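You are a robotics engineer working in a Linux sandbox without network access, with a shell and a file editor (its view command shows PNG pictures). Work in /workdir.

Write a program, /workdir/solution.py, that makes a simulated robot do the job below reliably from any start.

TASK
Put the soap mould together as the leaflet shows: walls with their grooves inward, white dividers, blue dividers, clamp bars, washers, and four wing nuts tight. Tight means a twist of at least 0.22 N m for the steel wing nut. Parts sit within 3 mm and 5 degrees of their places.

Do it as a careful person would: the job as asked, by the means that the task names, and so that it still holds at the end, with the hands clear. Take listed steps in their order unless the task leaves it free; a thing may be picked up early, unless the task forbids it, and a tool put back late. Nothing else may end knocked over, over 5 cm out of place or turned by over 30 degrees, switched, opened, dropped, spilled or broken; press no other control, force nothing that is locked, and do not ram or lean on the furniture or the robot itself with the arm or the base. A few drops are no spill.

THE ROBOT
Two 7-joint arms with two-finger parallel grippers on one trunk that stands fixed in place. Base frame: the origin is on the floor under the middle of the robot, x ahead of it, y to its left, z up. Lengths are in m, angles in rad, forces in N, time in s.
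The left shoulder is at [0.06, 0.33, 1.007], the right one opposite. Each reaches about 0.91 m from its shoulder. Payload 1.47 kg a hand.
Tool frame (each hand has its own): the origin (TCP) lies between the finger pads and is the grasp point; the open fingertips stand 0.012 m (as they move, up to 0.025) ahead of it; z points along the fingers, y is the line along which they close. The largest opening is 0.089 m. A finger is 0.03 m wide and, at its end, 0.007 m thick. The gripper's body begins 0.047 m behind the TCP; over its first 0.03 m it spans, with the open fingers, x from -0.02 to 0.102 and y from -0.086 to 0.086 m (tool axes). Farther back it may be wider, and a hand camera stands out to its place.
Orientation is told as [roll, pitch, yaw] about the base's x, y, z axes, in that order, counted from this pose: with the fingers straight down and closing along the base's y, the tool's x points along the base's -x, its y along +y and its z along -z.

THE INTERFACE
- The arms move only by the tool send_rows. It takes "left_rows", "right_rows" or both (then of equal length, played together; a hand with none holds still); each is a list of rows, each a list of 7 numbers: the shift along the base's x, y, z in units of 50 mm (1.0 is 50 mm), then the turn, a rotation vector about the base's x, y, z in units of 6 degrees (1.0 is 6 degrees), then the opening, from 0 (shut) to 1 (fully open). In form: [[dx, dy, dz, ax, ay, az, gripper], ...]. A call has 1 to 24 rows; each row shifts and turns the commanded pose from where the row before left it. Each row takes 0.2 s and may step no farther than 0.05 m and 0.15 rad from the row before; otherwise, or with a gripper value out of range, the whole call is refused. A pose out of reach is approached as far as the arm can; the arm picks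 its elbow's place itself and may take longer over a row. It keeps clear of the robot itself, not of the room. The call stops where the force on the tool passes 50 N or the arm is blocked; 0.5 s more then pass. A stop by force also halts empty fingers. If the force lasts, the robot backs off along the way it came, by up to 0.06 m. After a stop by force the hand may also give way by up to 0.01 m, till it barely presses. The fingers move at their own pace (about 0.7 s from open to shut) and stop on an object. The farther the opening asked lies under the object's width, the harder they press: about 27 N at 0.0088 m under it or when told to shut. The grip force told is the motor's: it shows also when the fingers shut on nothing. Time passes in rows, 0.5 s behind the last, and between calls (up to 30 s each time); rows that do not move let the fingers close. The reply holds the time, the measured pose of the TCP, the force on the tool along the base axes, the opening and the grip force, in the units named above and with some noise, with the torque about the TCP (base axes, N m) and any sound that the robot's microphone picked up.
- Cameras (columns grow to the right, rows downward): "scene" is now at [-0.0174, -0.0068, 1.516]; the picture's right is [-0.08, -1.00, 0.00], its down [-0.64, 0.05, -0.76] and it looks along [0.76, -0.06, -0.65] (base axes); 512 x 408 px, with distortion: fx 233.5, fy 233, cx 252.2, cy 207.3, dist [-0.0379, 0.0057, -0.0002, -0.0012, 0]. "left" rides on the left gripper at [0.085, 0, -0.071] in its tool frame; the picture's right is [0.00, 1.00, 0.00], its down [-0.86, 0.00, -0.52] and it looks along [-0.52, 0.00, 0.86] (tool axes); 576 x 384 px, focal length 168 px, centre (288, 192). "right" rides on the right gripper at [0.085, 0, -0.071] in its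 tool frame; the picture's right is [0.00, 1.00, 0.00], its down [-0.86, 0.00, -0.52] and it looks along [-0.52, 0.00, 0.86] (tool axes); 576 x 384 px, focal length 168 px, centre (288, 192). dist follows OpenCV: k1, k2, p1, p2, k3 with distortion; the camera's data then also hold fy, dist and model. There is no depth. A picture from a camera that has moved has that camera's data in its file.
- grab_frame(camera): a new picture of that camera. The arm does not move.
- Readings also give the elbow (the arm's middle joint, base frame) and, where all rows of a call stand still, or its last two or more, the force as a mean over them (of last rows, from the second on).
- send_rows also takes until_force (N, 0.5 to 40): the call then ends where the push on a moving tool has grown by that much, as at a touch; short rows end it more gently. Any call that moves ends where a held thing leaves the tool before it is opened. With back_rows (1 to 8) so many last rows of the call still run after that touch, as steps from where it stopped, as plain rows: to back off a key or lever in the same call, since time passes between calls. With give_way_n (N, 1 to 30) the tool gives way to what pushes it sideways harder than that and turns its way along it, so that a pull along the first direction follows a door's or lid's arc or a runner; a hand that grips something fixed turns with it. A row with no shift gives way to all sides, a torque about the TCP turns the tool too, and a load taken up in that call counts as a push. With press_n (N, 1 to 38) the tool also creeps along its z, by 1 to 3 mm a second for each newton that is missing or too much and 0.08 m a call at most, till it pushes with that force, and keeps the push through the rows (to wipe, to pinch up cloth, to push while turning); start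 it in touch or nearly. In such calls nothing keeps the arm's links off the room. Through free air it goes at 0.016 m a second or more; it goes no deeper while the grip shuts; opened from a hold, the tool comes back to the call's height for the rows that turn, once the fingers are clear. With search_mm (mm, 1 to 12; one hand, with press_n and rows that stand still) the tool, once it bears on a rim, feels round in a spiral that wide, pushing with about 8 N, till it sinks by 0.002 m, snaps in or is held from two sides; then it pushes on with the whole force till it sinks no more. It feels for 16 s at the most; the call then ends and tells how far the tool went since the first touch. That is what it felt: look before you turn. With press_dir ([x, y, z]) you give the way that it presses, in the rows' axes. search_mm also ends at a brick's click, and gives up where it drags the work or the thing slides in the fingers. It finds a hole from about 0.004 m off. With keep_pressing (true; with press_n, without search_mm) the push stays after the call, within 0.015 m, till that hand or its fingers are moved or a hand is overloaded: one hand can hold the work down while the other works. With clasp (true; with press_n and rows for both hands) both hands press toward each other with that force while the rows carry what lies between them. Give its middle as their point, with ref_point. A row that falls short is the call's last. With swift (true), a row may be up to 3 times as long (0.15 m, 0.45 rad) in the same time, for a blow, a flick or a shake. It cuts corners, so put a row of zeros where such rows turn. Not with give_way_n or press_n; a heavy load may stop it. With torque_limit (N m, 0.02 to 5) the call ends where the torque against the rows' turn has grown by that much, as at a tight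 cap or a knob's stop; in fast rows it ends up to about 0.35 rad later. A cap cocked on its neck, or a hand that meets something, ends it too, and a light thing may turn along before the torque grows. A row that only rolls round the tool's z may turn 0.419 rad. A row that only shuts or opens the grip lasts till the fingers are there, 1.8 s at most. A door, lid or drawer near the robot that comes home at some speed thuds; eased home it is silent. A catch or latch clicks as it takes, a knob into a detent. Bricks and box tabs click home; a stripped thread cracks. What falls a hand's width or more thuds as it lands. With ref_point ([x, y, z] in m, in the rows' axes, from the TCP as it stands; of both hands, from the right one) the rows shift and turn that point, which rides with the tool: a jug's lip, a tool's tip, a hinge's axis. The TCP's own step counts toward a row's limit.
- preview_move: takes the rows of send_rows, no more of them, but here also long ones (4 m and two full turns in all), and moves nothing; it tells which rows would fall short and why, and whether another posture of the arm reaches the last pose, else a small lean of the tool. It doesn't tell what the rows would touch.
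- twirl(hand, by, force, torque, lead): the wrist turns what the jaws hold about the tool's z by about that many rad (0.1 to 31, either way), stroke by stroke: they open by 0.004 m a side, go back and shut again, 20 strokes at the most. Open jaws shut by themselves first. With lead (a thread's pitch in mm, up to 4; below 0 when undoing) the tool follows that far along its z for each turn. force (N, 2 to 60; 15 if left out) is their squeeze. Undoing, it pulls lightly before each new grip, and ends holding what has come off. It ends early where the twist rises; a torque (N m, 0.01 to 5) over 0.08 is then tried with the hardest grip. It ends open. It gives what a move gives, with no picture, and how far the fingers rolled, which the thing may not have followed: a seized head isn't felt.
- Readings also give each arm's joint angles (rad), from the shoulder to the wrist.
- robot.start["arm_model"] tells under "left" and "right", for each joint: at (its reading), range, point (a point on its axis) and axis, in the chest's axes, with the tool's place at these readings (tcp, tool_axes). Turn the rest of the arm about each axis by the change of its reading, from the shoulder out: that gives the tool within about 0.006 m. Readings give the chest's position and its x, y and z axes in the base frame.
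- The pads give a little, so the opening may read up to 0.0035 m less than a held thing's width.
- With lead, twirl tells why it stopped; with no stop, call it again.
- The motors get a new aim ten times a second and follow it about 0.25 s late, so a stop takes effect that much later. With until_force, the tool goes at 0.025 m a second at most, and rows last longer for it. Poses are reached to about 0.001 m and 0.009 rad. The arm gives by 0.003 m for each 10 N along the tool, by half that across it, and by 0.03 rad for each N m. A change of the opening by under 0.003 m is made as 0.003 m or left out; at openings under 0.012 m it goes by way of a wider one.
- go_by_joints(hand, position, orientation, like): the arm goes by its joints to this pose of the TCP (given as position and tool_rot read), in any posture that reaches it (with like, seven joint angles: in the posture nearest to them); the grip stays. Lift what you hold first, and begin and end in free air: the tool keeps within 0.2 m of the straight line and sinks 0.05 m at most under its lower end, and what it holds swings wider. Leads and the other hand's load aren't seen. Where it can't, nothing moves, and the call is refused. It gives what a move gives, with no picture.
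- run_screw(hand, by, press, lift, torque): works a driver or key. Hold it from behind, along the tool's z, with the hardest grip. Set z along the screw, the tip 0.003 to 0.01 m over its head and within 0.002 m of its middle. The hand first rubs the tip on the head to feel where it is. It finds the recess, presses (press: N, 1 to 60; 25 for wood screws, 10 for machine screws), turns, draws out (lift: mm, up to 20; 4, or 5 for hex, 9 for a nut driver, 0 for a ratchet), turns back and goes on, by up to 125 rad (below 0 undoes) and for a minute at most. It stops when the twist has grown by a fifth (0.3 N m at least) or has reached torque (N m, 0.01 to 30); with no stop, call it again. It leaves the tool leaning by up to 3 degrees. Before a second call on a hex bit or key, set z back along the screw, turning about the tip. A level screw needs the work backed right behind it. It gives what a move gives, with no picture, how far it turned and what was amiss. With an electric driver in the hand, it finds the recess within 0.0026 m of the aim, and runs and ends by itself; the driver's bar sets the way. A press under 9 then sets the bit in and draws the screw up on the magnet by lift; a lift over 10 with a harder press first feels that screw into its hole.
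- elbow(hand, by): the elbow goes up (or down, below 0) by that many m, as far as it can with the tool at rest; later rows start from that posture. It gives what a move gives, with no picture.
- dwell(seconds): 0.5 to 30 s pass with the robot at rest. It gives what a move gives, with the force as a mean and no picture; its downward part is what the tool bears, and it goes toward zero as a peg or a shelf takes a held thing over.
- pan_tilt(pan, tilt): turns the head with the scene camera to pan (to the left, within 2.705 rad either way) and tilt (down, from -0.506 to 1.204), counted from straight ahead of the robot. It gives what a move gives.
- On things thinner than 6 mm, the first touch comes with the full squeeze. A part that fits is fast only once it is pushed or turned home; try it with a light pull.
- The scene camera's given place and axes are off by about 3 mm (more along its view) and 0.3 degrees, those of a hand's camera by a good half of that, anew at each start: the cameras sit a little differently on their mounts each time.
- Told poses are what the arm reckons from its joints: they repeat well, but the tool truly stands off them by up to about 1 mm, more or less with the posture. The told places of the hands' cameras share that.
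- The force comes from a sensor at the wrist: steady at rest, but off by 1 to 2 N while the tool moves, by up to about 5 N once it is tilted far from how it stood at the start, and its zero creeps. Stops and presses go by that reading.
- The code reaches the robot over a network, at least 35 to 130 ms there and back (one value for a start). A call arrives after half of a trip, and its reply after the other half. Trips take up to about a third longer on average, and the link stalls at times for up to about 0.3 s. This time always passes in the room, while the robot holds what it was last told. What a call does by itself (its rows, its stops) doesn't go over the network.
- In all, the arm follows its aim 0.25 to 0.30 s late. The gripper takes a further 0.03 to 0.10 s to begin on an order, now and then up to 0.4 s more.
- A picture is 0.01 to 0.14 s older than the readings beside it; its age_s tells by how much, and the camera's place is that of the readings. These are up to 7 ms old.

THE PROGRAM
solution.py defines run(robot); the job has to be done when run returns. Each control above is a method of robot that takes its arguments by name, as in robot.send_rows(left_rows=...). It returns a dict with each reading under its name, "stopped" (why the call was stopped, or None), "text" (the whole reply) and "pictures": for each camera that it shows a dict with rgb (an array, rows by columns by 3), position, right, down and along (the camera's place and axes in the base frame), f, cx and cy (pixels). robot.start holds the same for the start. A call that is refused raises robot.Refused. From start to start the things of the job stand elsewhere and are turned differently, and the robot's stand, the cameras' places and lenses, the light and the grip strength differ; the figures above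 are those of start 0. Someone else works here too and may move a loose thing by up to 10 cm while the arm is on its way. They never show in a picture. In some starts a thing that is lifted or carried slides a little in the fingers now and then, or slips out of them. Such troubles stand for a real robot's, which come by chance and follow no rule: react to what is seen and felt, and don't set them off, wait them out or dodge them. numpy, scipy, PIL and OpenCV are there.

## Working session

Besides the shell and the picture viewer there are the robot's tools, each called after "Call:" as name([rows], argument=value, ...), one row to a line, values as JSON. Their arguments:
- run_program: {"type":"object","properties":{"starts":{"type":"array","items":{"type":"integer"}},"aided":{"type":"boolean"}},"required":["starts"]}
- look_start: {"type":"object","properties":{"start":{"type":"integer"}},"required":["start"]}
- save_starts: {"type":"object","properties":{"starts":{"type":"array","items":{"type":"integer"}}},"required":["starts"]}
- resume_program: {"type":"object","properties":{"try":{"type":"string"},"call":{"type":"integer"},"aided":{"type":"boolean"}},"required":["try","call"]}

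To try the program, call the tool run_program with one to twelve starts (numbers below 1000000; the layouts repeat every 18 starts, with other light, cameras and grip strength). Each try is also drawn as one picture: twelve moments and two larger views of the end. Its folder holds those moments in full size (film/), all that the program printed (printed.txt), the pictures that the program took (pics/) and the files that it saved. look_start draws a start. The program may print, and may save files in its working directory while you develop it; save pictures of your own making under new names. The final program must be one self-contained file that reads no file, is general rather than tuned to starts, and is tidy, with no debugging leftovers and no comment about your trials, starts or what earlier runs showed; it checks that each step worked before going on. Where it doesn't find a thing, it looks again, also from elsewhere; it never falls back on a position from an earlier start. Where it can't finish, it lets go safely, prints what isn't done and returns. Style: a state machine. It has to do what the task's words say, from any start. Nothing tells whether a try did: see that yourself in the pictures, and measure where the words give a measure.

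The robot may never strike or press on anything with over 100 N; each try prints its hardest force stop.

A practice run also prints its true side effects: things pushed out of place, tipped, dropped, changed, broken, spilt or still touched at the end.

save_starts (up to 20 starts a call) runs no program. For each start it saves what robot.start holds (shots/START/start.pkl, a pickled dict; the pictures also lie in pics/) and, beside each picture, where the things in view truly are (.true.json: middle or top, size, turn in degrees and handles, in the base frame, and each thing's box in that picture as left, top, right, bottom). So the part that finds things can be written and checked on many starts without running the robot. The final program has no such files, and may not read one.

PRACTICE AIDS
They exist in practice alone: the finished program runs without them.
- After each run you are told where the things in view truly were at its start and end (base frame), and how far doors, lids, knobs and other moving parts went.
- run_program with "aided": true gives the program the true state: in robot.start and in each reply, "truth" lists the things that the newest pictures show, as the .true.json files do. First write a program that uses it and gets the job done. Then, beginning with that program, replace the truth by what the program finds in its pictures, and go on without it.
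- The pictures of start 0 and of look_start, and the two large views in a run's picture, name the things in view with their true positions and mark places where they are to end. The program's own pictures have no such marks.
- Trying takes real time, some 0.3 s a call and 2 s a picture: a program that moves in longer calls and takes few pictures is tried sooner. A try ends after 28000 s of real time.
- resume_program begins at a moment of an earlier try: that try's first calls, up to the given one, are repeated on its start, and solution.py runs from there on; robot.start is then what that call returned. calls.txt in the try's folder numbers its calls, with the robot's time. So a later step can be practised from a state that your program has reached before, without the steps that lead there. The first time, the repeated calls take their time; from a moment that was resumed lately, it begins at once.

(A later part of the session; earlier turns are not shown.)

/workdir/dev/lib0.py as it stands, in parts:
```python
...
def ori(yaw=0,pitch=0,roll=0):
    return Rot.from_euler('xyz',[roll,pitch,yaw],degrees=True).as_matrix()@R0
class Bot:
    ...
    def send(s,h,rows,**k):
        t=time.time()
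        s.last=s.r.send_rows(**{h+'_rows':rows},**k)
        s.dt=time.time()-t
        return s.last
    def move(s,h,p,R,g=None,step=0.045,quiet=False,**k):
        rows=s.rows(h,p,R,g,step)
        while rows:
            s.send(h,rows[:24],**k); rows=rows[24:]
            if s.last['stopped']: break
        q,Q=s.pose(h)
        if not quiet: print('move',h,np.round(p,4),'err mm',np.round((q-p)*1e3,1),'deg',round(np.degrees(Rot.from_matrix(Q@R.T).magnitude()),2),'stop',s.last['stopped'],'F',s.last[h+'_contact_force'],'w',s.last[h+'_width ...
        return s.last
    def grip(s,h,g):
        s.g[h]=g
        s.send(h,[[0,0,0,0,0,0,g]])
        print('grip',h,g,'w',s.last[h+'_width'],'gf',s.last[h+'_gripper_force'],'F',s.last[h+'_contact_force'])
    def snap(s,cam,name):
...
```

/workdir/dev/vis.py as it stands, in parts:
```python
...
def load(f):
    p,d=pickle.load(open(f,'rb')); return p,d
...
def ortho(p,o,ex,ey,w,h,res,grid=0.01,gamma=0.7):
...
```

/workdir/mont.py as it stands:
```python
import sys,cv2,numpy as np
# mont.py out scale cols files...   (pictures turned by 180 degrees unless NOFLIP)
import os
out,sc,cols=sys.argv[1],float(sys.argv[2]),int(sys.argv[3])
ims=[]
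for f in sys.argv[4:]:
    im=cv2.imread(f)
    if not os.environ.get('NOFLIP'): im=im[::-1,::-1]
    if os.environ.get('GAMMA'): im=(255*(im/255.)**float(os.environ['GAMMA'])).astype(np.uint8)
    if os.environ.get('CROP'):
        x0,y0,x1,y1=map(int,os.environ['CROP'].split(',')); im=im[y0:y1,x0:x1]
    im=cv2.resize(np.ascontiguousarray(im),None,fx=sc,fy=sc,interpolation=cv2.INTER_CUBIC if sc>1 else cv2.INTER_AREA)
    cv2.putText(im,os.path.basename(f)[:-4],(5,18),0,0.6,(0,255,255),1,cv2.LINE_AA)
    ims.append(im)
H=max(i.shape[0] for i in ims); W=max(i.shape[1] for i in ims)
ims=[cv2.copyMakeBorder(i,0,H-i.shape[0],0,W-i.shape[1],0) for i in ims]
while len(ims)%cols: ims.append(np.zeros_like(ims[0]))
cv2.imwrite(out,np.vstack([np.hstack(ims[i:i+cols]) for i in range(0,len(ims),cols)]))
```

View /workdir/tmp/a.png

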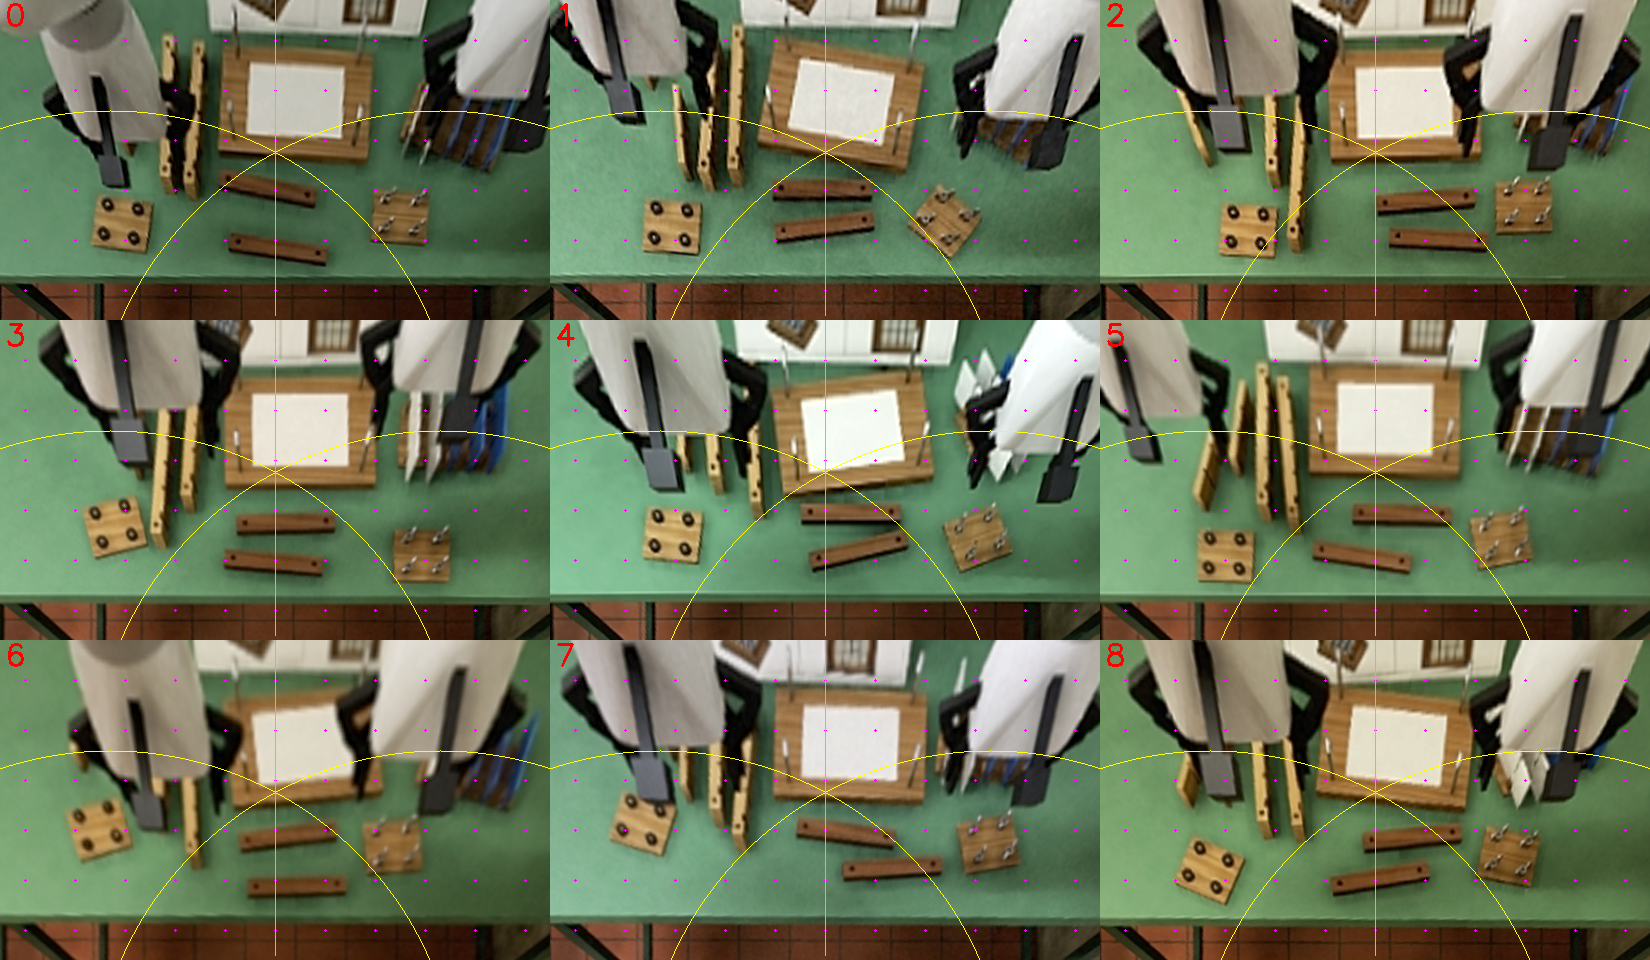

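View /workdir/tmp/b.png

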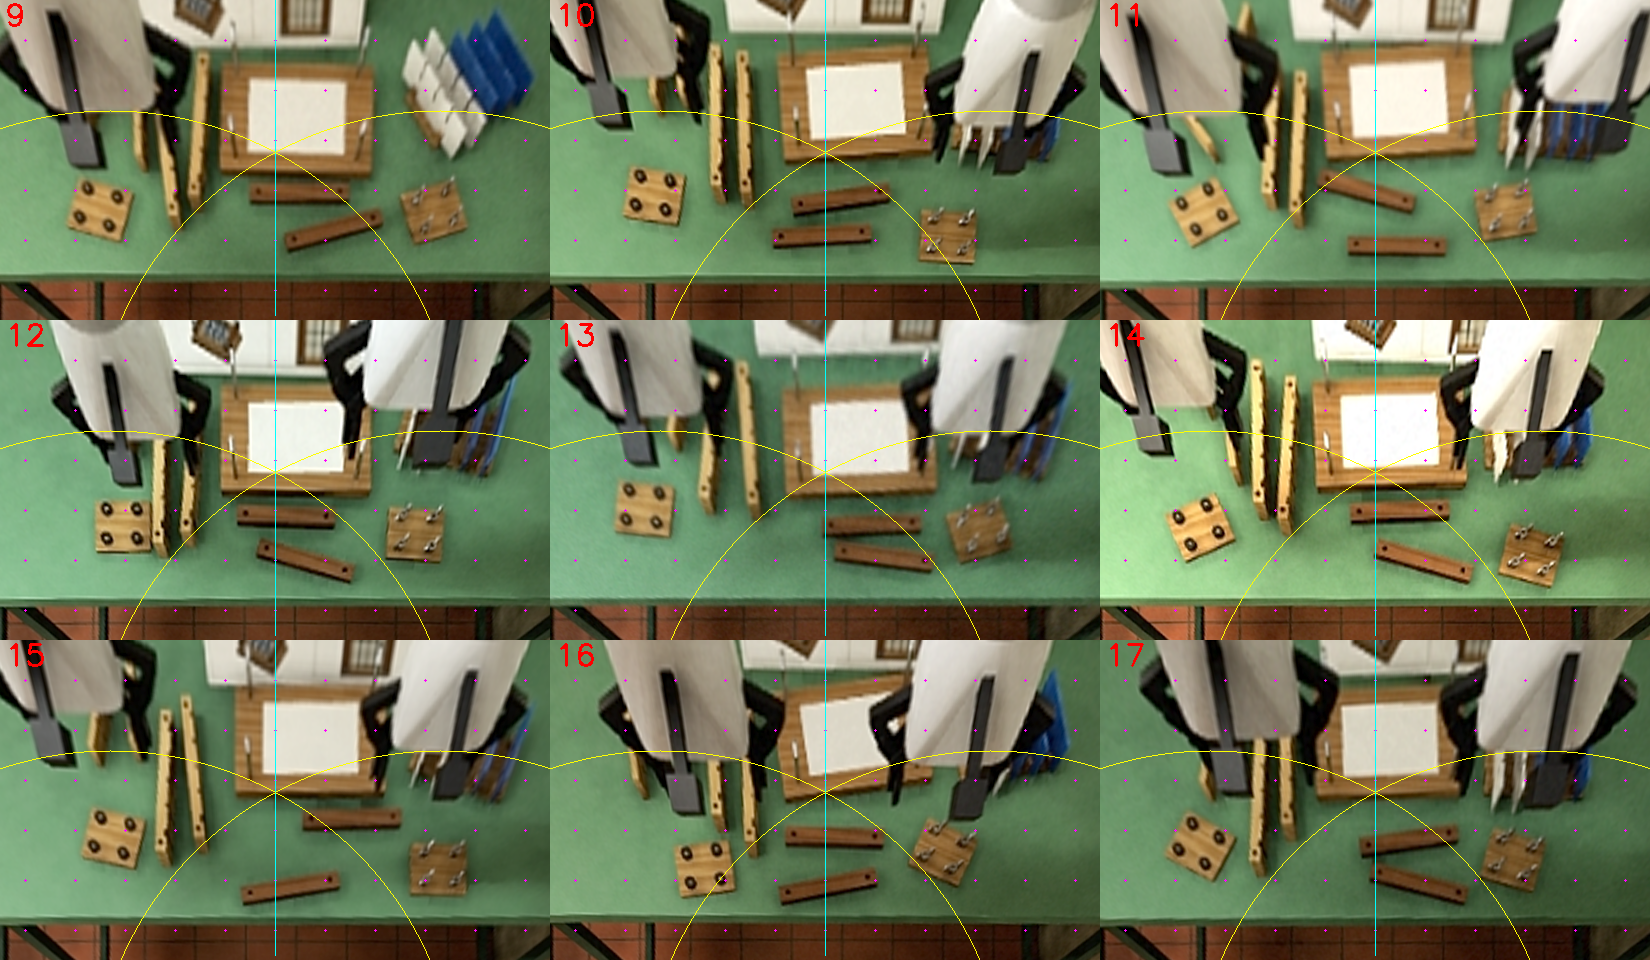

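```bash
cd /workdir; python3 - <<'E'
import sys; sys.path.insert(0,'/workdir/dev')
from vis import *
R='/workdir/runs/002_start0/'
ims=[]
for z in (0.748,0.758):
  ims.append(np.hstack([ortho(load(R+n+'.pkl')[0],[0.55,-0.25,z],[0,-1,0],[-1,0,0],0.14,0.14,0.0003) for n in ('nut1','nut2','nut3')]))
cv2.imwrite('tmp/a.png',np.vstack(ims))
p=load(R+'scene.pkl')[0]
cv2.imwrite('tmp/b.png',ortho(p,[0.7,0,0.74],[0,-1,0],[-1,0,0],2.2,1.1,0.0015,grid=0.1))
E
```

```text
(no output)
```

View /workdir/tmp/a.png

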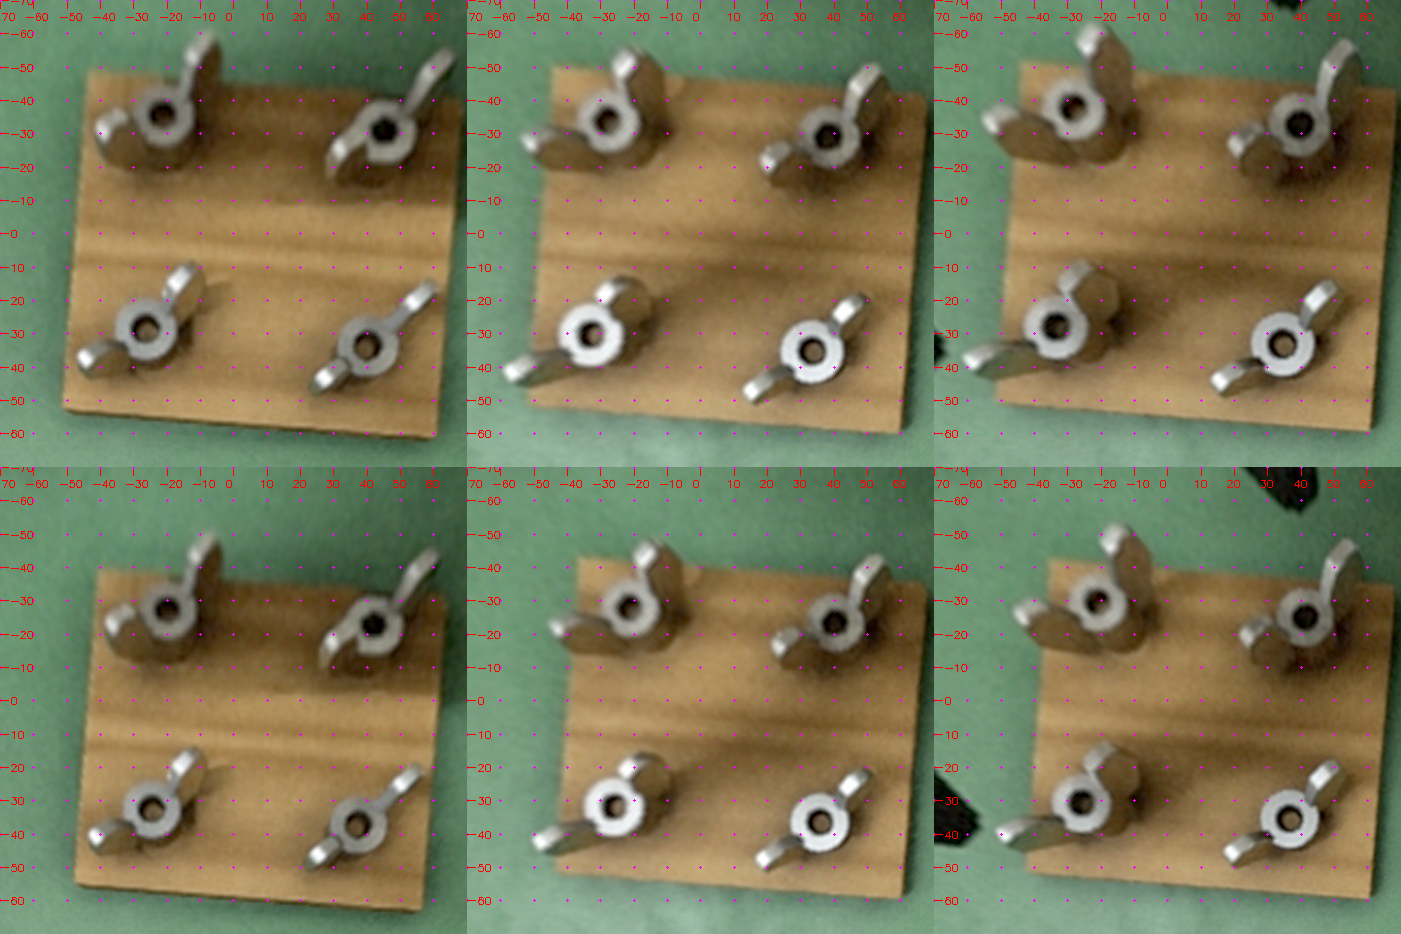

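View /workdir/tmp/b.png

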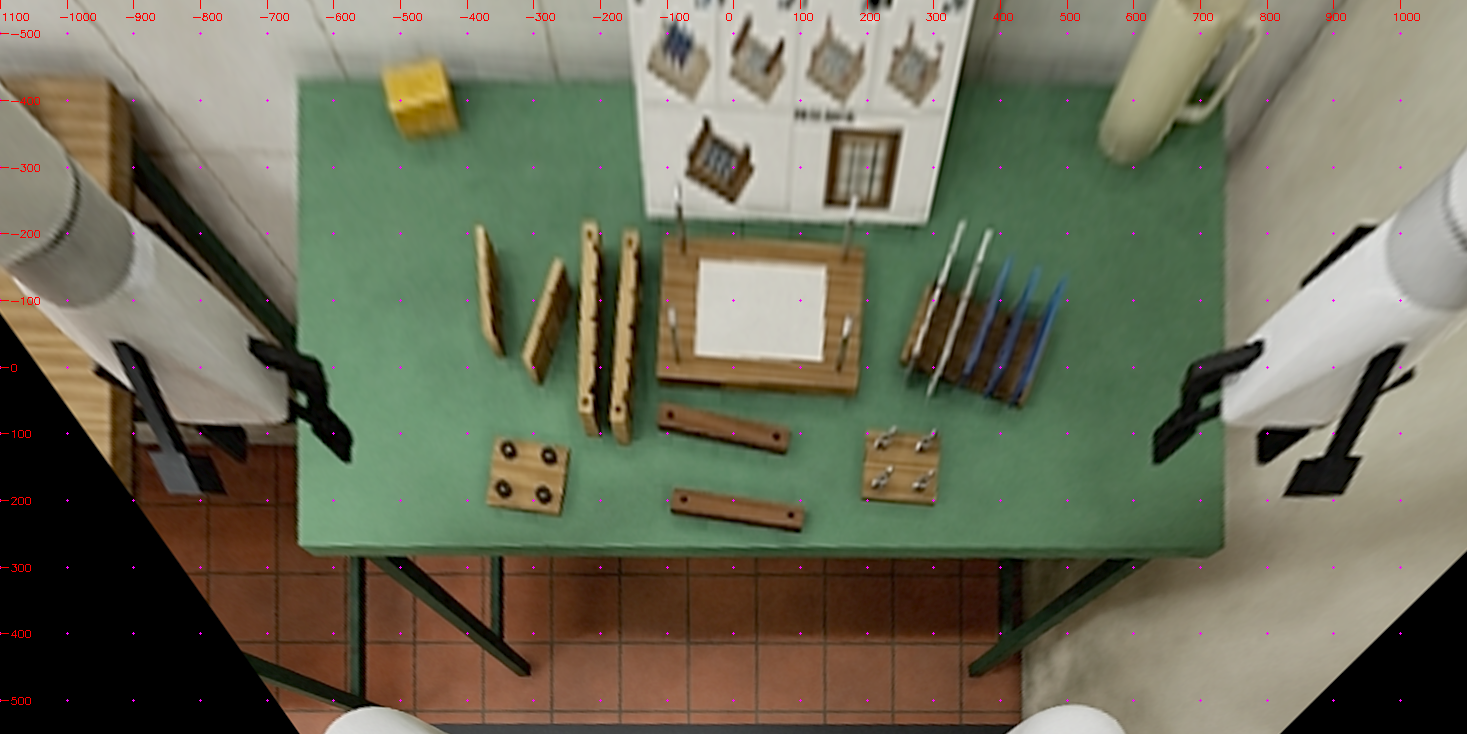

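```bash
cd /workdir; cat > dev/e3.py <<'E'
def thing(b,name):
    return [t for t in b.last['truth'] if t['name']==name]
def show(b,h,tag=''):
    r=b.last; print(tag,r['time'],r[h+'_position'],r[h+'_tool_rot'],r[h+'_joint angles'])
def run(robot):
    b=Bot(robot)
    b.move('left',[0.45,0.4,0.95],ori())
    b.move('right',[0.56,-0.1,0.88],ori(-90),1)
    show(b,'right')
    b.last=robot.dwell(seconds=1); show(b,'right','dwell')
    for ax,st in [(0,0.0003),(1,0.0003),(2,0.0003),(5,0.1),(4,0.1)]:
        for sg in (1,-1):
            for i in range(6):
                row=[0,0,0,0,0,0,1]; row[ax]=sg*(st/0.05 if ax<3 else st/6)
                b.send('right',[row]); show(b,'right',f'ax{ax} {sg}')
    # nut
    b.move('right',[0.5765,-0.230,0.83],ori(-43),0.45)
    b.snap('right','n0')
    b.move('right',[0.5765,-0.230,0.80],ori(-43),0.45)
    b.snap('right','n1')
    b.move('right',[0.5765,-0.230,0.776],ori(-43),0.45,step=0.005,until_force=4)
    b.snap('right','n2')
    b.grip('right',0)
    b.snap('right','n3')
    b.move('right',[0.5765,-0.230,0.83],ori(-43),step=0.01)
    b.snap('right','n4')
    b.move('right',[0.52,-0.08,0.95],ori(0))
    b.snap('right','n5')
    # viewer
    def view(target,d,name,pitch=-70):
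        R=ori(-90,pitch)
        cam=np.array(target)+np.array([0,d,0.0])
        b.move('left',cam-R@np.array([0.085,0,-0.071])+[0,0.08,0],R,1)
        b.move('left',cam-R@np.array([0.085,0,-0.071]),R,1)
        b.snap('left',name)
    b.move('left',[0.52,0.25,1.0],ori(0))
    b.last=robot.go_by_joints(hand='left',position=[0.52,0.25,1.0],orientation=[0,0,float(np.radians(-90))]); show(b,'left')
    view([0.52,-0.08,0.93],0.17,'v0',-50)
    b.move('right',[0.52,-0.08,0.95],ori(-45)); b.snap('left','v1')
    b.move('right',[0.52,-0.08,0.95],ori(-90)); b.snap('left','v2')
    b.move('right',[0.5765,-0.230,0.83],ori(-43))
    b.move('right',[0.5765,-0.230,0.776],ori(-43),step=0.005,until_force=4)
    b.grip('right',0.45)
    b.move('right',[0.5765,-0.230,0.86],ori(-43))
    b.snap('right','n6')
    # blue divider
    b.move('right',[0.727,-0.366,0.86],ori(-20),0.22)
    b.snap('right','d0')
    b.move('right',[0.727,-0.366,0.81],ori(-20),step=0.005,until_force=4)
    b.snap('right','d1')
    b.grip('right',0)
    b.snap('right','d2')
    b.move('right',[0.727,-0.366,0.90],ori(-20),step=0.01)
    b.snap('right','d3')
    b.move('right',[0.52,-0.08,0.97],ori(0))
    b.snap('right','d4'); b.snap('left','v3'); print(thing(b,'short blue divider'))
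    b.move('right',[0.727,-0.366,0.90],ori(-20))
    b.move('right',[0.727,-0.366,0.81],ori(-20),step=0.005,until_force=4)
    b.grip('right',0.22)
    b.move('right',[0.727,-0.366,0.90],ori(-20))
    b.move('right',[0.754,-0.291,0.86],ori(-20),0.22)
    b.move('right',[0.754,-0.291,0.81],ori(-20),step=0.005,until_force=4)
    b.grip('right',0)
    b.snap('right','w2')
    b.move('right',[0.754,-0.291,0.90],ori(-20),step=0.01)
    b.snap('right','w3')
    b.move('right',[0.52,-0.08,0.97],ori(0))
    b.snap('right','w4'); b.snap('left','v4'); print(thing(b,'long white divider'))
    b.move('right',[0.754,-0.291,0.90],ori(-20))
    b.move('right',[0.754,-0.291,0.81],ori(-20),step=0.005,until_force=4)
    b.grip('right',0.22)
    b.move('right',[0.754,-0.291,0.90],ori(-20))
    # is the nut board loose?
    b.move('right',[0.55,-0.17,0.85],ori(0),0)
    b.move('right',[0.55,-0.17,0.767],ori(0),0,step=0.01,until_force=4)
    b.move('right',[0.55,-0.20,0.767],ori(0),0,step=0.002,until_force=6)
    b.snap('right','p1')
    b.move('right',[0.55,-0.17,0.86],ori(0),1)
    b.snap('right','p2')
E
cat dev/lib0.py dev/e3.py > solution.py
```

```text
(no output)
```

Call:
run_program(starts=[0], aided=true)

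```text
start 0: the program ran to its end; ended at 141 s after 123 calls; force stops 0; side effects: none; picture: runs/004_start0/film.png
truly, at the start (base frame, m): mould base middle [0.763, -0.046, 0.789], turned -93.0 degrees; long mould wall middle [0.716, 0.149, 0.762], turned 176.0 degrees; short mould wall middle [0.739, 0.264, 0.762], turned 161.0 degrees; clamp bar middle [0.48, -0.011, 0.747], turned -98.0 degrees; long mould wall middle [0.727, 0.201, 0.762], turned 178.0 degrees; short mould wall middle [0.783, 0.348, 0.762], turned -176.0 degrees; clamp bar middle [0.6, 0.009, 0.747], turned -101.0 degrees; long white divider middle [0.754, -0.291, 0.775], turned -20.0 degrees; long white divider middle [0.74, -0.329, 0.775], turned -20.0 degrees; short blue divider middle [0.727, -0.366, 0.775], turned -20.0 degrees; short blue divider middle [0.713, -0.404, 0.775], turned -20.0 degrees; short blue divider middle [0.7, -0.442, 0.775], turned -20.0 degrees; thick washer middle [0.506, 0.335, 0.752], turned -98.0 degrees; thick washer middle [0.564, 0.327, 0.752], turned -98.0 degrees; thick washer middle [0.498, 0.276, 0.752], turned -98.0 degrees; thick washer middle [0.555, 0.268, 0.752], turned -98.0 degrees
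truly, at the end (base frame, m): mould base middle [0.763, -0.046, 0.789], turned -93.0 degrees; long mould wall middle [0.716, 0.149, 0.762], turned 176.0 degrees; short mould wall middle [0.739, 0.264, 0.762], turned 161.0 degrees; clamp bar middle [0.48, -0.011, 0.747], turned -98.0 degrees; long mould wall middle [0.727, 0.201, 0.762], turned 178.0 degrees; short mould wall middle [0.783, 0.348, 0.762], turned -176.0 degrees; clamp bar middle [0.6, 0.009, 0.747], turned -101.0 degrees; long white divider middle [0.754, -0.29, 0.775], turned -20.0 degrees; long white divider middle [0.741, -0.329, 0.775], turned -20.0 degrees; short blue divider middle [0.728, -0.367, 0.775], turned -20.0 degrees; short blue divider middle [0.713, -0.404, 0.775], turned -20.0 degrees; short blue divider middle [0.7, -0.442, 0.775], turned -20.0 degrees; thick washer middle [0.506, 0.335, 0.752], turned -98.0 degrees; thick washer middle [0.564, 0.327, 0.752], turned -98.0 degrees; thick washer middle [0.498, 0.276, 0.752], turned -98.0 degrees; thick washer middle [0.555, 0.268, 0.752], turned -98.0 degrees
: [0.908, 0.963]}, {'name': 'short blue divider', 'centre': [0.713, -0.404, 0.775], 'size': [0.148, 0.004, 0.055], 'yaw': -20.0, 'tilt': 0, 'foot_top_z': [0.748, 0.803]}, {'name': 'short blue divider', 'centre': [0.7, -0.442, 0.775], 'size': [0.148, 0.004, 0.055], 'yaw': -20.0, 'tilt': 0, 'foot_top_z': [0.748, 0.803]}]
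move right [ 0.727 -0.366  0.9  ] err mm [0.3 1.4 1.3] deg 0.48 stop None F [0.0, 0.2, 0.2] w 0.004 t 103.4 dt 2.19
move right [ 0.727 -0.366  0.81 ] err mm [ 0.  -1.7 -0.2] deg 0.11 stop None F [0.1, 0.4, 0.2] w 0.004 t 107.8 dt 4.37
grip right 0.22 w 0.02 gf 0.0 F [-0.3, 0.0, 0.1]
move right [ 0.727 -0.366  0.9  ] err mm [-0.6 -0.5 -0.1] deg 0.2 stop None F [-0.3, 0.4, -0.7] w 0.02 t 110.2 dt 0.73
move right [ 0.754 -0.291  0.86 ] err mm [0.5 0.1 1.1] deg 0.2 stop None F [-0.3, 0.0, 0.2] w 0.02 t 111.2 dt 0.5
move right [ 0.754 -0.291  0.81 ] err mm [0.6 0.2 0.3] deg 0.11 stop None F [-0.4, 0.0, 0.1] w 0.02 t 114.3 dt 1.34
grip right 0 w 0.004 gf 25.3 F [-0.5, -0.3, 0.1]
snap w2 0.55
move right [ 0.754 -0.291  0.9  ] err mm [ 0.9  0.4 -0.4] deg 0.37 stop None F [0.2, 0.1, -0.2] w 0.004 t 118.3 dt 4.0
snap w3 0.5
move right [ 0.52 -0.08  0.97] err mm [-0.6 -0.6  0.7] deg 0.42 stop None F [-0.1, -0.1, -0.4] w 0.004 t 120.6 dt 2.77
snap w4 0.67
snap v4 0.47
[{'name': 'long white divider', 'centre': [0.52, -0.08, 0.936], 'size': [0.194, 0.004, 0.055], 'yaw': 0.0, 'tilt': 0, 'foot_top_z': [0.908, 0.964]}, {'name': 'long white divider', 'centre': [0.741, -0.329, 0.775], 'size': [0.194, 0.004, 0.055], 'yaw': -20.0, 'tilt': 0, 'foot_top_z': [0.748, 0.803]}]
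move right [ 0.754 -0.291  0.9  ] err mm [ 0.   0.5 -0.2] deg 0.35 stop None F [-0.3, 0.0, -0.8] w 0.004 t 123.2 dt 2.56
move right [ 0.754 -0.291  0.81 ] err mm [-0.1  0.6  0.4] deg 0.28 stop None F [-0.3, 0.0, 0.1] w 0.004 t 127.5 dt 5.2
grip right 0.22 w 0.02 gf 0.0 F [-0.4, -0.1, 0.1]
move right [ 0.754 -0.291  0.9  ] err mm [-0.2 -0.4 -0.7] deg 0.24 stop None F [-0.4, -0.3, -0.5] w 0.02 t 129.5 dt 0.64
move right [ 0.55 -0.17  0.85] err mm [-0.4 -0.1  0.7] deg 0.38 stop None F [-0.3, 0.1, -0.1] w 0.0 t 131.5 dt 1.08
move right [ 0.55  -0.17   0.767] err mm [ 0.  -0.4 -0.4] deg 0.4 stop None F [-0.5, 0.0, 0.2] w 0.0 t 135.5 dt 2.06
move right [ 0.55  -0.2    0.767] err mm [-0.4  0.   0.1] deg 0.48 stop None F [-0.4, 0.3, -0.1] w 0.0 t 139.3 dt 3.29
snap p1 0.59
move right [ 0.55 -0.17  0.86] err mm [-0.1  0.3  0.2] deg 0.2 stop None F [-0.5, 0.1, -0.1] w 0.0883 t 140.7 dt 1.01
snap p2 0.66
```

```bash
cd /workdir; R=runs/004_start0; sed 's/the force on the tool changed.*got//' $R/printed.txt | cut -c1-170 | grep -v '^snap' | head -96; GAMMA=0.6 CROP=138,60,438,300 python3 mont.py tmp/a.png 1.8 3 $R/n0.png $R/n1.png $R/n2.png $R/n3.png $R/n4.png $R/n5.png $R/d2.png $R/d4.png $R/w4.png;  GAMMA=0.6 python3 mont.py tmp/b.png 1.4 2 $R/v0.png $R/v2.png $R/v3.png $R/v4.png $R/p1.png $R/p2.png
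```

```text
move left [0.45 0.4  0.95] err mm [ 0.   0.5 -0.6] deg 0.2 stop None F [0.2, 0.0, 0.1] w 0.0888 t 1.8 dt 0.96
move right [ 0.56 -0.1   0.88] err mm [ 0.1 -0.6 -0.9] deg 0.17 stop None F [0.0, -0.3, 0.0] w 0.0888 t 5.0 dt 1.58
 5.0 [0.5601, -0.1006, 0.8791] [-0.003, 0.0, -1.571] [1.201, 0.529, -0.901, 1.817, 0.48, 1.033, -1.461]
dwell 6.6 [0.5598, -0.1003, 0.8795] [-0.002, 0.002, -1.567] [1.203, 0.525, -0.901, 1.82, 0.48, 1.03, -1.464]
ax0 1 7.4 [0.5598, -0.1002, 0.8795] [-0.002, 0.002, -1.567] [1.203, 0.525, -0.901, 1.82, 0.48, 1.03, -1.464]
ax0 1 8.3 [0.5598, -0.1002, 0.8795] [-0.002, 0.002, -1.567] [1.203, 0.525, -0.901, 1.82, 0.48, 1.03, -1.464]
ax0 1 9.1 [0.5607, -0.1003, 0.8794] [-0.002, 0.002, -1.567] [1.199, 0.529, -0.899, 1.817, 0.482, 1.031, -1.464]
ax0 1 10.0 [0.5607, -0.1003, 0.8796] [-0.002, 0.002, -1.567] [1.199, 0.529, -0.899, 1.817, 0.482, 1.031, -1.464]
ax0 1 10.8 [0.5607, -0.1003, 0.8796] [-0.002, 0.002, -1.567] [1.199, 0.529, -0.899, 1.817, 0.482, 1.031, -1.464]
ax0 1 11.7 [0.5617, -0.1006, 0.8796] [-0.002, 0.002, -1.567] [1.194, 0.531, -0.897, 1.812, 0.482, 1.033, -1.466]
ax0 -1 12.6 [0.5609, -0.1001, 0.8794] [0.0, 0.002, -1.567] [1.199, 0.529, -0.899, 1.817, 0.48, 1.031, -1.464]
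ax0 -1 13.4 [0.5608, -0.1002, 0.8793] [-0.002, 0.002, -1.567] [1.197, 0.529, -0.899, 1.817, 0.48, 1.031, -1.464]
ax0 -1 14.3 [0.5608, -0.1003, 0.8793] [-0.002, 0.002, -1.567] [1.197, 0.529, -0.899, 1.817, 0.48, 1.031, -1.464]
ax0 -1 15.1 [0.5608, -0.1002, 0.8793] [-0.002, 0.002, -1.567] [1.197, 0.529, -0.899, 1.817, 0.48, 1.031, -1.464]
ax0 -1 16.0 [0.5599, -0.1001, 0.8796] [-0.002, 0.002, -1.567] [1.201, 0.525, -0.901, 1.82, 0.478, 1.03, -1.464]
ax0 -1 16.8 [0.5598, -0.1001, 0.8795] [-0.002, 0.002, -1.567] [1.201, 0.525, -0.901, 1.82, 0.478, 1.03, -1.463]
ax1 1 17.7 [0.5598, -0.1, 0.8795] [-0.002, 0.002, -1.567] [1.201, 0.525, -0.901, 1.82, 0.478, 1.03, -1.463]
ax1 1 18.5 [0.5598, -0.0992, 0.8795] [-0.002, 0.002, -1.567] [1.201, 0.527, -0.899, 1.819, 0.48, 1.03, -1.463]
ax1 1 19.4 [0.5599, -0.0992, 0.8795] [-0.002, 0.002, -1.567] [1.201, 0.527, -0.899, 1.819, 0.48, 1.03, -1.463]
ax1 1 20.2 [0.5599, -0.0992, 0.8795] [-0.002, 0.002, -1.567] [1.201, 0.527, -0.899, 1.819, 0.48, 1.03, -1.463]
ax1 1 21.0 [0.5599, -0.0992, 0.8795] [-0.002, 0.002, -1.567] [1.201, 0.527, -0.899, 1.819, 0.48, 1.03, -1.463]
ax1 1 21.9 [0.5598, -0.0981, 0.8795] [-0.002, 0.002, -1.567] [1.201, 0.529, -0.897, 1.815, 0.48, 1.031, -1.461]
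ax1 -1 22.7 [0.5598, -0.0982, 0.8795] [-0.002, 0.002, -1.567] [1.201, 0.529, -0.897, 1.815, 0.48, 1.031, -1.461]
ax1 -1 23.6 [0.5599, -0.0994, 0.8795] [-0.002, 0.002, -1.567] [1.201, 0.527, -0.897, 1.819, 0.478, 1.03, -1.461]
ax1 -1 24.4 [0.5598, -0.0993, 0.8794] [-0.002, 0.002, -1.567] [1.201, 0.527, -0.897, 1.819, 0.478, 1.03, -1.461]
ax1 -1 25.3 [0.5598, -0.0993, 0.8794] [-0.002, 0.002, -1.567] [1.201, 0.527, -0.897, 1.819, 0.478, 1.03, -1.461]
ax1 -1 26.1 [0.5598, -0.1003, 0.8798] [-0.002, 0.002, -1.567] [1.201, 0.525, -0.899, 1.82, 0.478, 1.03, -1.463]
ax1 -1 27.0 [0.5597, -0.1002, 0.8798] [-0.002, 0.002, -1.567] [1.201, 0.525, -0.899, 1.82, 0.478, 1.03, -1.463]
ax2 1 27.9 [0.5597, -0.1002, 0.8797] [-0.002, 0.002, -1.567] [1.201, 0.525, -0.899, 1.82, 0.478, 1.03, -1.463]
ax2 1 28.7 [0.5597, -0.1003, 0.8807] [-0.002, 0.002, -1.567] [1.201, 0.524, -0.899, 1.819, 0.476, 1.031, -1.461]
ax2 1 29.5 [0.5597, -0.1002, 0.8806] [-0.002, 0.002, -1.567] [1.201, 0.524, -0.899, 1.819, 0.476, 1.031, -1.461]
ax2 1 30.4 [0.5597, -0.1002, 0.8806] [-0.002, 0.002, -1.567] [1.201, 0.524, -0.899, 1.819, 0.476, 1.031, -1.461]
ax2 1 31.2 [0.5597, -0.1002, 0.8816] [-0.002, 0.002, -1.567] [1.201, 0.522, -0.901, 1.819, 0.475, 1.033, -1.461]
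ax2 1 32.1 [0.5598, -0.1001, 0.8817] [-0.002, 0.002, -1.567] [1.201, 0.522, -0.901, 1.819, 0.475, 1.033, -1.461]
ax2 -1 32.9 [0.5598, -0.1001, 0.8817] [-0.002, 0.002, -1.567] [1.201, 0.522, -0.901, 1.819, 0.475, 1.033, -1.461]
ax2 -1 33.8 [0.5598, -0.1003, 0.8805] [-0.002, 0.002, -1.567] [1.201, 0.524, -0.899, 1.819, 0.476, 1.031, -1.461]
ax2 -1 34.6 [0.5598, -0.1003, 0.8806] [-0.002, 0.002, -1.567] [1.201, 0.524, -0.899, 1.819, 0.476, 1.031, -1.461]
ax2 -1 35.5 [0.5598, -0.1003, 0.8806] [-0.002, 0.002, -1.567] [1.201, 0.524, -0.899, 1.819, 0.476, 1.031, -1.461]
ax2 -1 36.3 [0.5598, -0.1003, 0.8806] [-0.002, 0.002, -1.567] [1.201, 0.524, -0.899, 1.819, 0.476, 1.031, -1.461]
ax2 -1 37.2 [0.5597, -0.1003, 0.8795] [-0.002, 0.002, -1.567] [1.199, 0.524, -0.897, 1.82, 0.476, 1.03, -1.463]
ax5 1 38.0 [0.5597, -0.1002, 0.8796] [-0.002, 0.002, -1.567] [1.199, 0.524, -0.897, 1.82, 0.476, 1.03, -1.463]
ax5 1 38.9 [0.5597, -0.1002, 0.8796] [-0.002, 0.002, -1.567] [1.199, 0.524, -0.897, 1.82, 0.476, 1.03, -1.463]
ax5 1 39.7 [0.5597, -0.1002, 0.8796] [-0.002, 0.002, -1.567] [1.199, 0.524, -0.897, 1.82, 0.476, 1.03, -1.463]
ax5 1 40.6 [0.5597, -0.1002, 0.8796] [-0.002, 0.002, -1.567] [1.199, 0.524, -0.897, 1.82, 0.476, 1.03, -1.463]
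ax5 1 41.5 [0.5597, -0.1002, 0.8796] [-0.002, 0.002, -1.559] [1.197, 0.524, -0.895, 1.82, 0.475, 1.028, -1.47]
ax5 1 42.3 [0.5597, -0.1002, 0.8796] [-0.002, 0.002, -1.559] [1.197, 0.524, -0.895, 1.82, 0.475, 1.028, -1.47]
ax5 -1 43.1 [0.5597, -0.1002, 0.8796] [-0.002, 0.002, -1.559] [1.197, 0.524, -0.895, 1.82, 0.475, 1.028, -1.47]
ax5 -1 44.0 [0.5597, -0.1002, 0.8796] [-0.002, 0.002, -1.559] [1.197, 0.524, -0.895, 1.82, 0.475, 1.028, -1.47]
ax5 -1 45.0 [0.5597, -0.1002, 0.8796] [-0.002, 0.002, -1.568] [1.199, 0.524, -0.897, 1.82, 0.476, 1.028, -1.463]
ax5 -1 45.9 [0.5597, -0.1002, 0.8796] [-0.002, 0.002, -1.568] [1.199, 0.524, -0.897, 1.82, 0.476, 1.028, -1.463]
ax5 -1 46.7 [0.5597, -0.1002, 0.8796] [-0.002, 0.002, -1.568] [1.199, 0.524, -0.897, 1.82, 0.476, 1.028, -1.463]
ax5 -1 47.6 [0.5597, -0.1002, 0.8796] [-0.002, 0.002, -1.568] [1.199, 0.524, -0.897, 1.82, 0.476, 1.028, -1.463]
ax4 1 48.4 [0.5597, -0.1002, 0.8796] [-0.002, 0.002, -1.568] [1.199, 0.524, -0.897, 1.82, 0.476, 1.028, -1.463]
ax4 1 49.3 [0.5597, -0.1002, 0.8796] [-0.002, 0.002, -1.568] [1.199, 0.524, -0.897, 1.82, 0.476, 1.028, -1.463]
ax4 1 50.1 [0.5597, -0.1002, 0.8796] [-0.002, 0.002, -1.568] [1.199, 0.524, -0.897, 1.82, 0.476, 1.028, -1.463]
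ax4 1 51.0 [0.5595, -0.1002, 0.8794] [-0.01, 0.002, -1.567] [1.19, 0.529, -0.892, 1.812, 0.478, 1.042, -1.464]
ax4 1 51.9 [0.5596, -0.1002, 0.8797] [-0.01, 0.003, -1.567] [1.19, 0.527, -0.892, 1.812, 0.478, 1.042, -1.464]
ax4 1 52.7 [0.5596, -0.1002, 0.8796] [-0.01, 0.003, -1.567] [1.19, 0.527, -0.892, 1.812, 0.478, 1.042, -1.464]
ax4 -1 53.6 [0.5596, -0.1002, 0.8796] [-0.01, 0.003, -1.567] [1.19, 0.527, -0.892, 1.812, 0.478, 1.042, -1.464]
ax4 -1 54.5 [0.5596, -0.1002, 0.8797] [-0.01, 0.003, -1.567] [1.19, 0.527, -0.892, 1.812, 0.478, 1.042, -1.464]
ax4 -1 55.3 [0.5596, -0.1002, 0.8797] [-0.01, 0.003, -1.567] [1.19, 0.527, -0.892, 1.812, 0.478, 1.042, -1.464]
ax4 -1 56.1 [0.5595, -0.1003, 0.8797] [-0.008, 0.003, -1.567] [1.208, 0.538, -0.916, 1.812, 0.496, 1.047, -1.475]
ax4 -1 57.0 [0.5597, -0.1001, 0.8798] [0.0, 0.002, -1.567] [1.216, 0.534, -0.918, 1.82, 0.492, 1.033, -1.471]
ax4 -1 57.8 [0.5594, -0.1002, 0.8796] [0.0, 0.002, -1.567] [1.216, 0.534, -0.918, 1.82, 0.492, 1.033, -1.471]
move right [ 0.5765 -0.23    0.83  ] err mm [ 0.4 -0.3  0.2] deg 0.18 stop None F [-0.2, 0.0, 0.0] w 0.04 t 59.9 dt 1.12
move right [ 0.5765 -0.23    0.8   ] err mm [-0.1  0.2 -0.3] deg 0.26 stop None F [-0.1, -0.1, 0.2] w 0.04 t 60.8 dt 0.44
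move right [ 0.5765 -0.23    0.776 ] err mm [0.4 0.2 0. ] deg 0.42 stop None F [-0.2, -0.1, 0.0] w 0.04 t 62.6 dt 0.84
grip right 0 w 0.016 gf 27.3 F [-0.2, -0.1, 0.3]
move right [ 0.5765 -0.23    0.83  ] err mm [-0.6  0.1 -0.4] deg 0.29 stop None F [-0.1, -0.1, -0.3] w 0.016 t 65.9 dt 1.72
move right [ 0.52 -0.08  0.95] err mm [-0.1  0.5  0.6] deg 0.48 stop None F [0.1, -0.2, -0.3] w 0.016 t 67.9 dt 1.69
move left [0.52 0.25 1.  ] err mm [ 0.5  0.2 -0.1] deg 0.16 stop None F [0.5, 0.7, 0.0] w 0.0888 t 69.4 dt 1.25
 75.5 [0.5206, 0.25, 0.9996] [-0.002, 0.004, -1.571] [0.384, -0.026, -0.208, 1.976, -0.009, 1.194, 1.751]
move left [0.52   0.061  0.9495] err mm [-0.6  0.5  0.5] deg 0.34 stop None F [-1.9, -0.7, 0.1] w 0.0888 t 77.5 dt 1.89
move left [ 0.52   -0.019   0.9495] err mm [-0.2 -0.4 -0.8] deg 0.19 stop None F [-1.7, 0.1, 0.0] w 0.0888 t 78.7 dt 0.93
move right [ 0.52 -0.08  0.95] err mm [0.  0.4 0.2] deg 0.4 stop None F [0.2, 0.2, -0.4] w 0.016 t 80.7 dt 1.63
move right [ 0.52 -0.08  0.95] err mm [-6.9  6.3 -1. ] deg 4.41 stop None F [-18.9, -0.5, 2.4] w 0.016 t 82.6 dt 1.7
move right [ 0.5765 -0.23    0.83  ] err mm [ 7.4 -7.4  1.2] deg 4.3 stop None F [-0.1, -0.3, -0.2] w 0.016 t 84.7 dt 1.81
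move right [ 0.5765 -0.23    0.776 ] err mm [0.2 0.2 0.1] deg 0.35 stop None F [0.0, -0.2, 0.3] w 0.016 t 87.8 dt 2.7
grip right 0.45 w 0.04 gf 0.1 F [-0.2, 0.0, 0.0]
move right [ 0.5765 -0.23    0.86  ] err mm [-0.2 -0.5  0.6] deg 0.51 stop None F [0.3, -0.1, 0.0] w 0.04 t 89.9 dt 0.57
move right [ 0.727 -0.366  0.86 ] err mm [ 0.4  1.1 -0.4] deg 0.2 stop None F [0.0, 0.1, 0.2] w 0.02 t 91.7 dt 0.85
move right [ 0.727 -0.366  0.81 ] err mm [ 0.  -0.5 -0.5] deg 0.16 stop None F [-0.1, 0.1, 0.1] w 0.02 t 94.5 dt 1.34
grip right 0 w 0.004 gf 25.3 F [-0.2, 0.2, 0.2]
move right [ 0.727 -0.366  0.9  ] err mm [ 0.1 -0.4  0.5] deg 0.16 stop None F [-0.3, -0.2, -0.5] w 0.004 t 98.4 dt 2.77
move right [ 0.52 -0.08  0.97] err mm [-0.5 -0.7 -0.3] deg 0.32 stop None F [-0.2, -0.2, -0.1] w 0.004 t 100.9 dt 2.34
[{'name': 'short blue divider', 'centre': [0.519, -0.08, 0.936], 'size': [0.148, 0.004, 0.055], 'yaw': 0.0, 'tilt': 0, 'foot_top_z': [0.908, 0.963]}, {'name': 'short blue
move right [ 0.727 -0.366  0.9  ] err mm [0.3 1.4 1.3] deg 0.48 stop None F [0.0, 0.2, 0.2] w 0.004 t 103.4 dt 2.19
move right [ 0.727 -0.366  0.81 ] err mm [ 0.  -1.7 -0.2] deg 0.11 stop None F [0.1, 0.4, 0.2] w 0.004 t 107.8 dt 4.37
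grip right 0.22 w 0.02 gf 0.0 F [-0.3, 0.0, 0.1]
move right [ 0.727 -0.366  0.9  ] err mm [-0.6 -0.5 -0.1] deg 0.2 stop None F [-0.3, 0.4, -0.7] w 0.02 t 110.2 dt 0.73
move right [ 0.754 -0.291  0.86 ] err mm [0.5 0.1 1.1] deg 0.2 stop None F [-0.3, 0.0, 0.2] w 0.02 t 111.2 dt 0.5
move right [ 0.754 -0.291  0.81 ] err mm [0.6 0.2 0.3] deg 0.11 stop None F [-0.4, 0.0, 0.1] w 0.02 t 114.3 dt 1.34
grip right 0 w 0.004 gf 25.3 F [-0.5, -0.3, 0.1]
move right [ 0.754 -0.291  0.9  ] err mm [ 0.9  0.4 -0.4] deg 0.37 stop None F [0.2, 0.1, -0.2] w 0.004 t 118.3 dt 4.0
move right [ 0.52 -0.08  0.97] err mm [-0.6 -0.6  0.7] deg 0.42 stop None F [-0.1, -0.1, -0.4] w 0.004 t 120.6 dt 2.77
[{'name': 'long white divider', 'centre': [0.52, -0.08, 0.936], 'size': [0.194, 0.004, 0.055], 'yaw': 0.0, 'tilt': 0, 'foot_top_z': [0.908, 0.964]}, {'name': 'long white 
```

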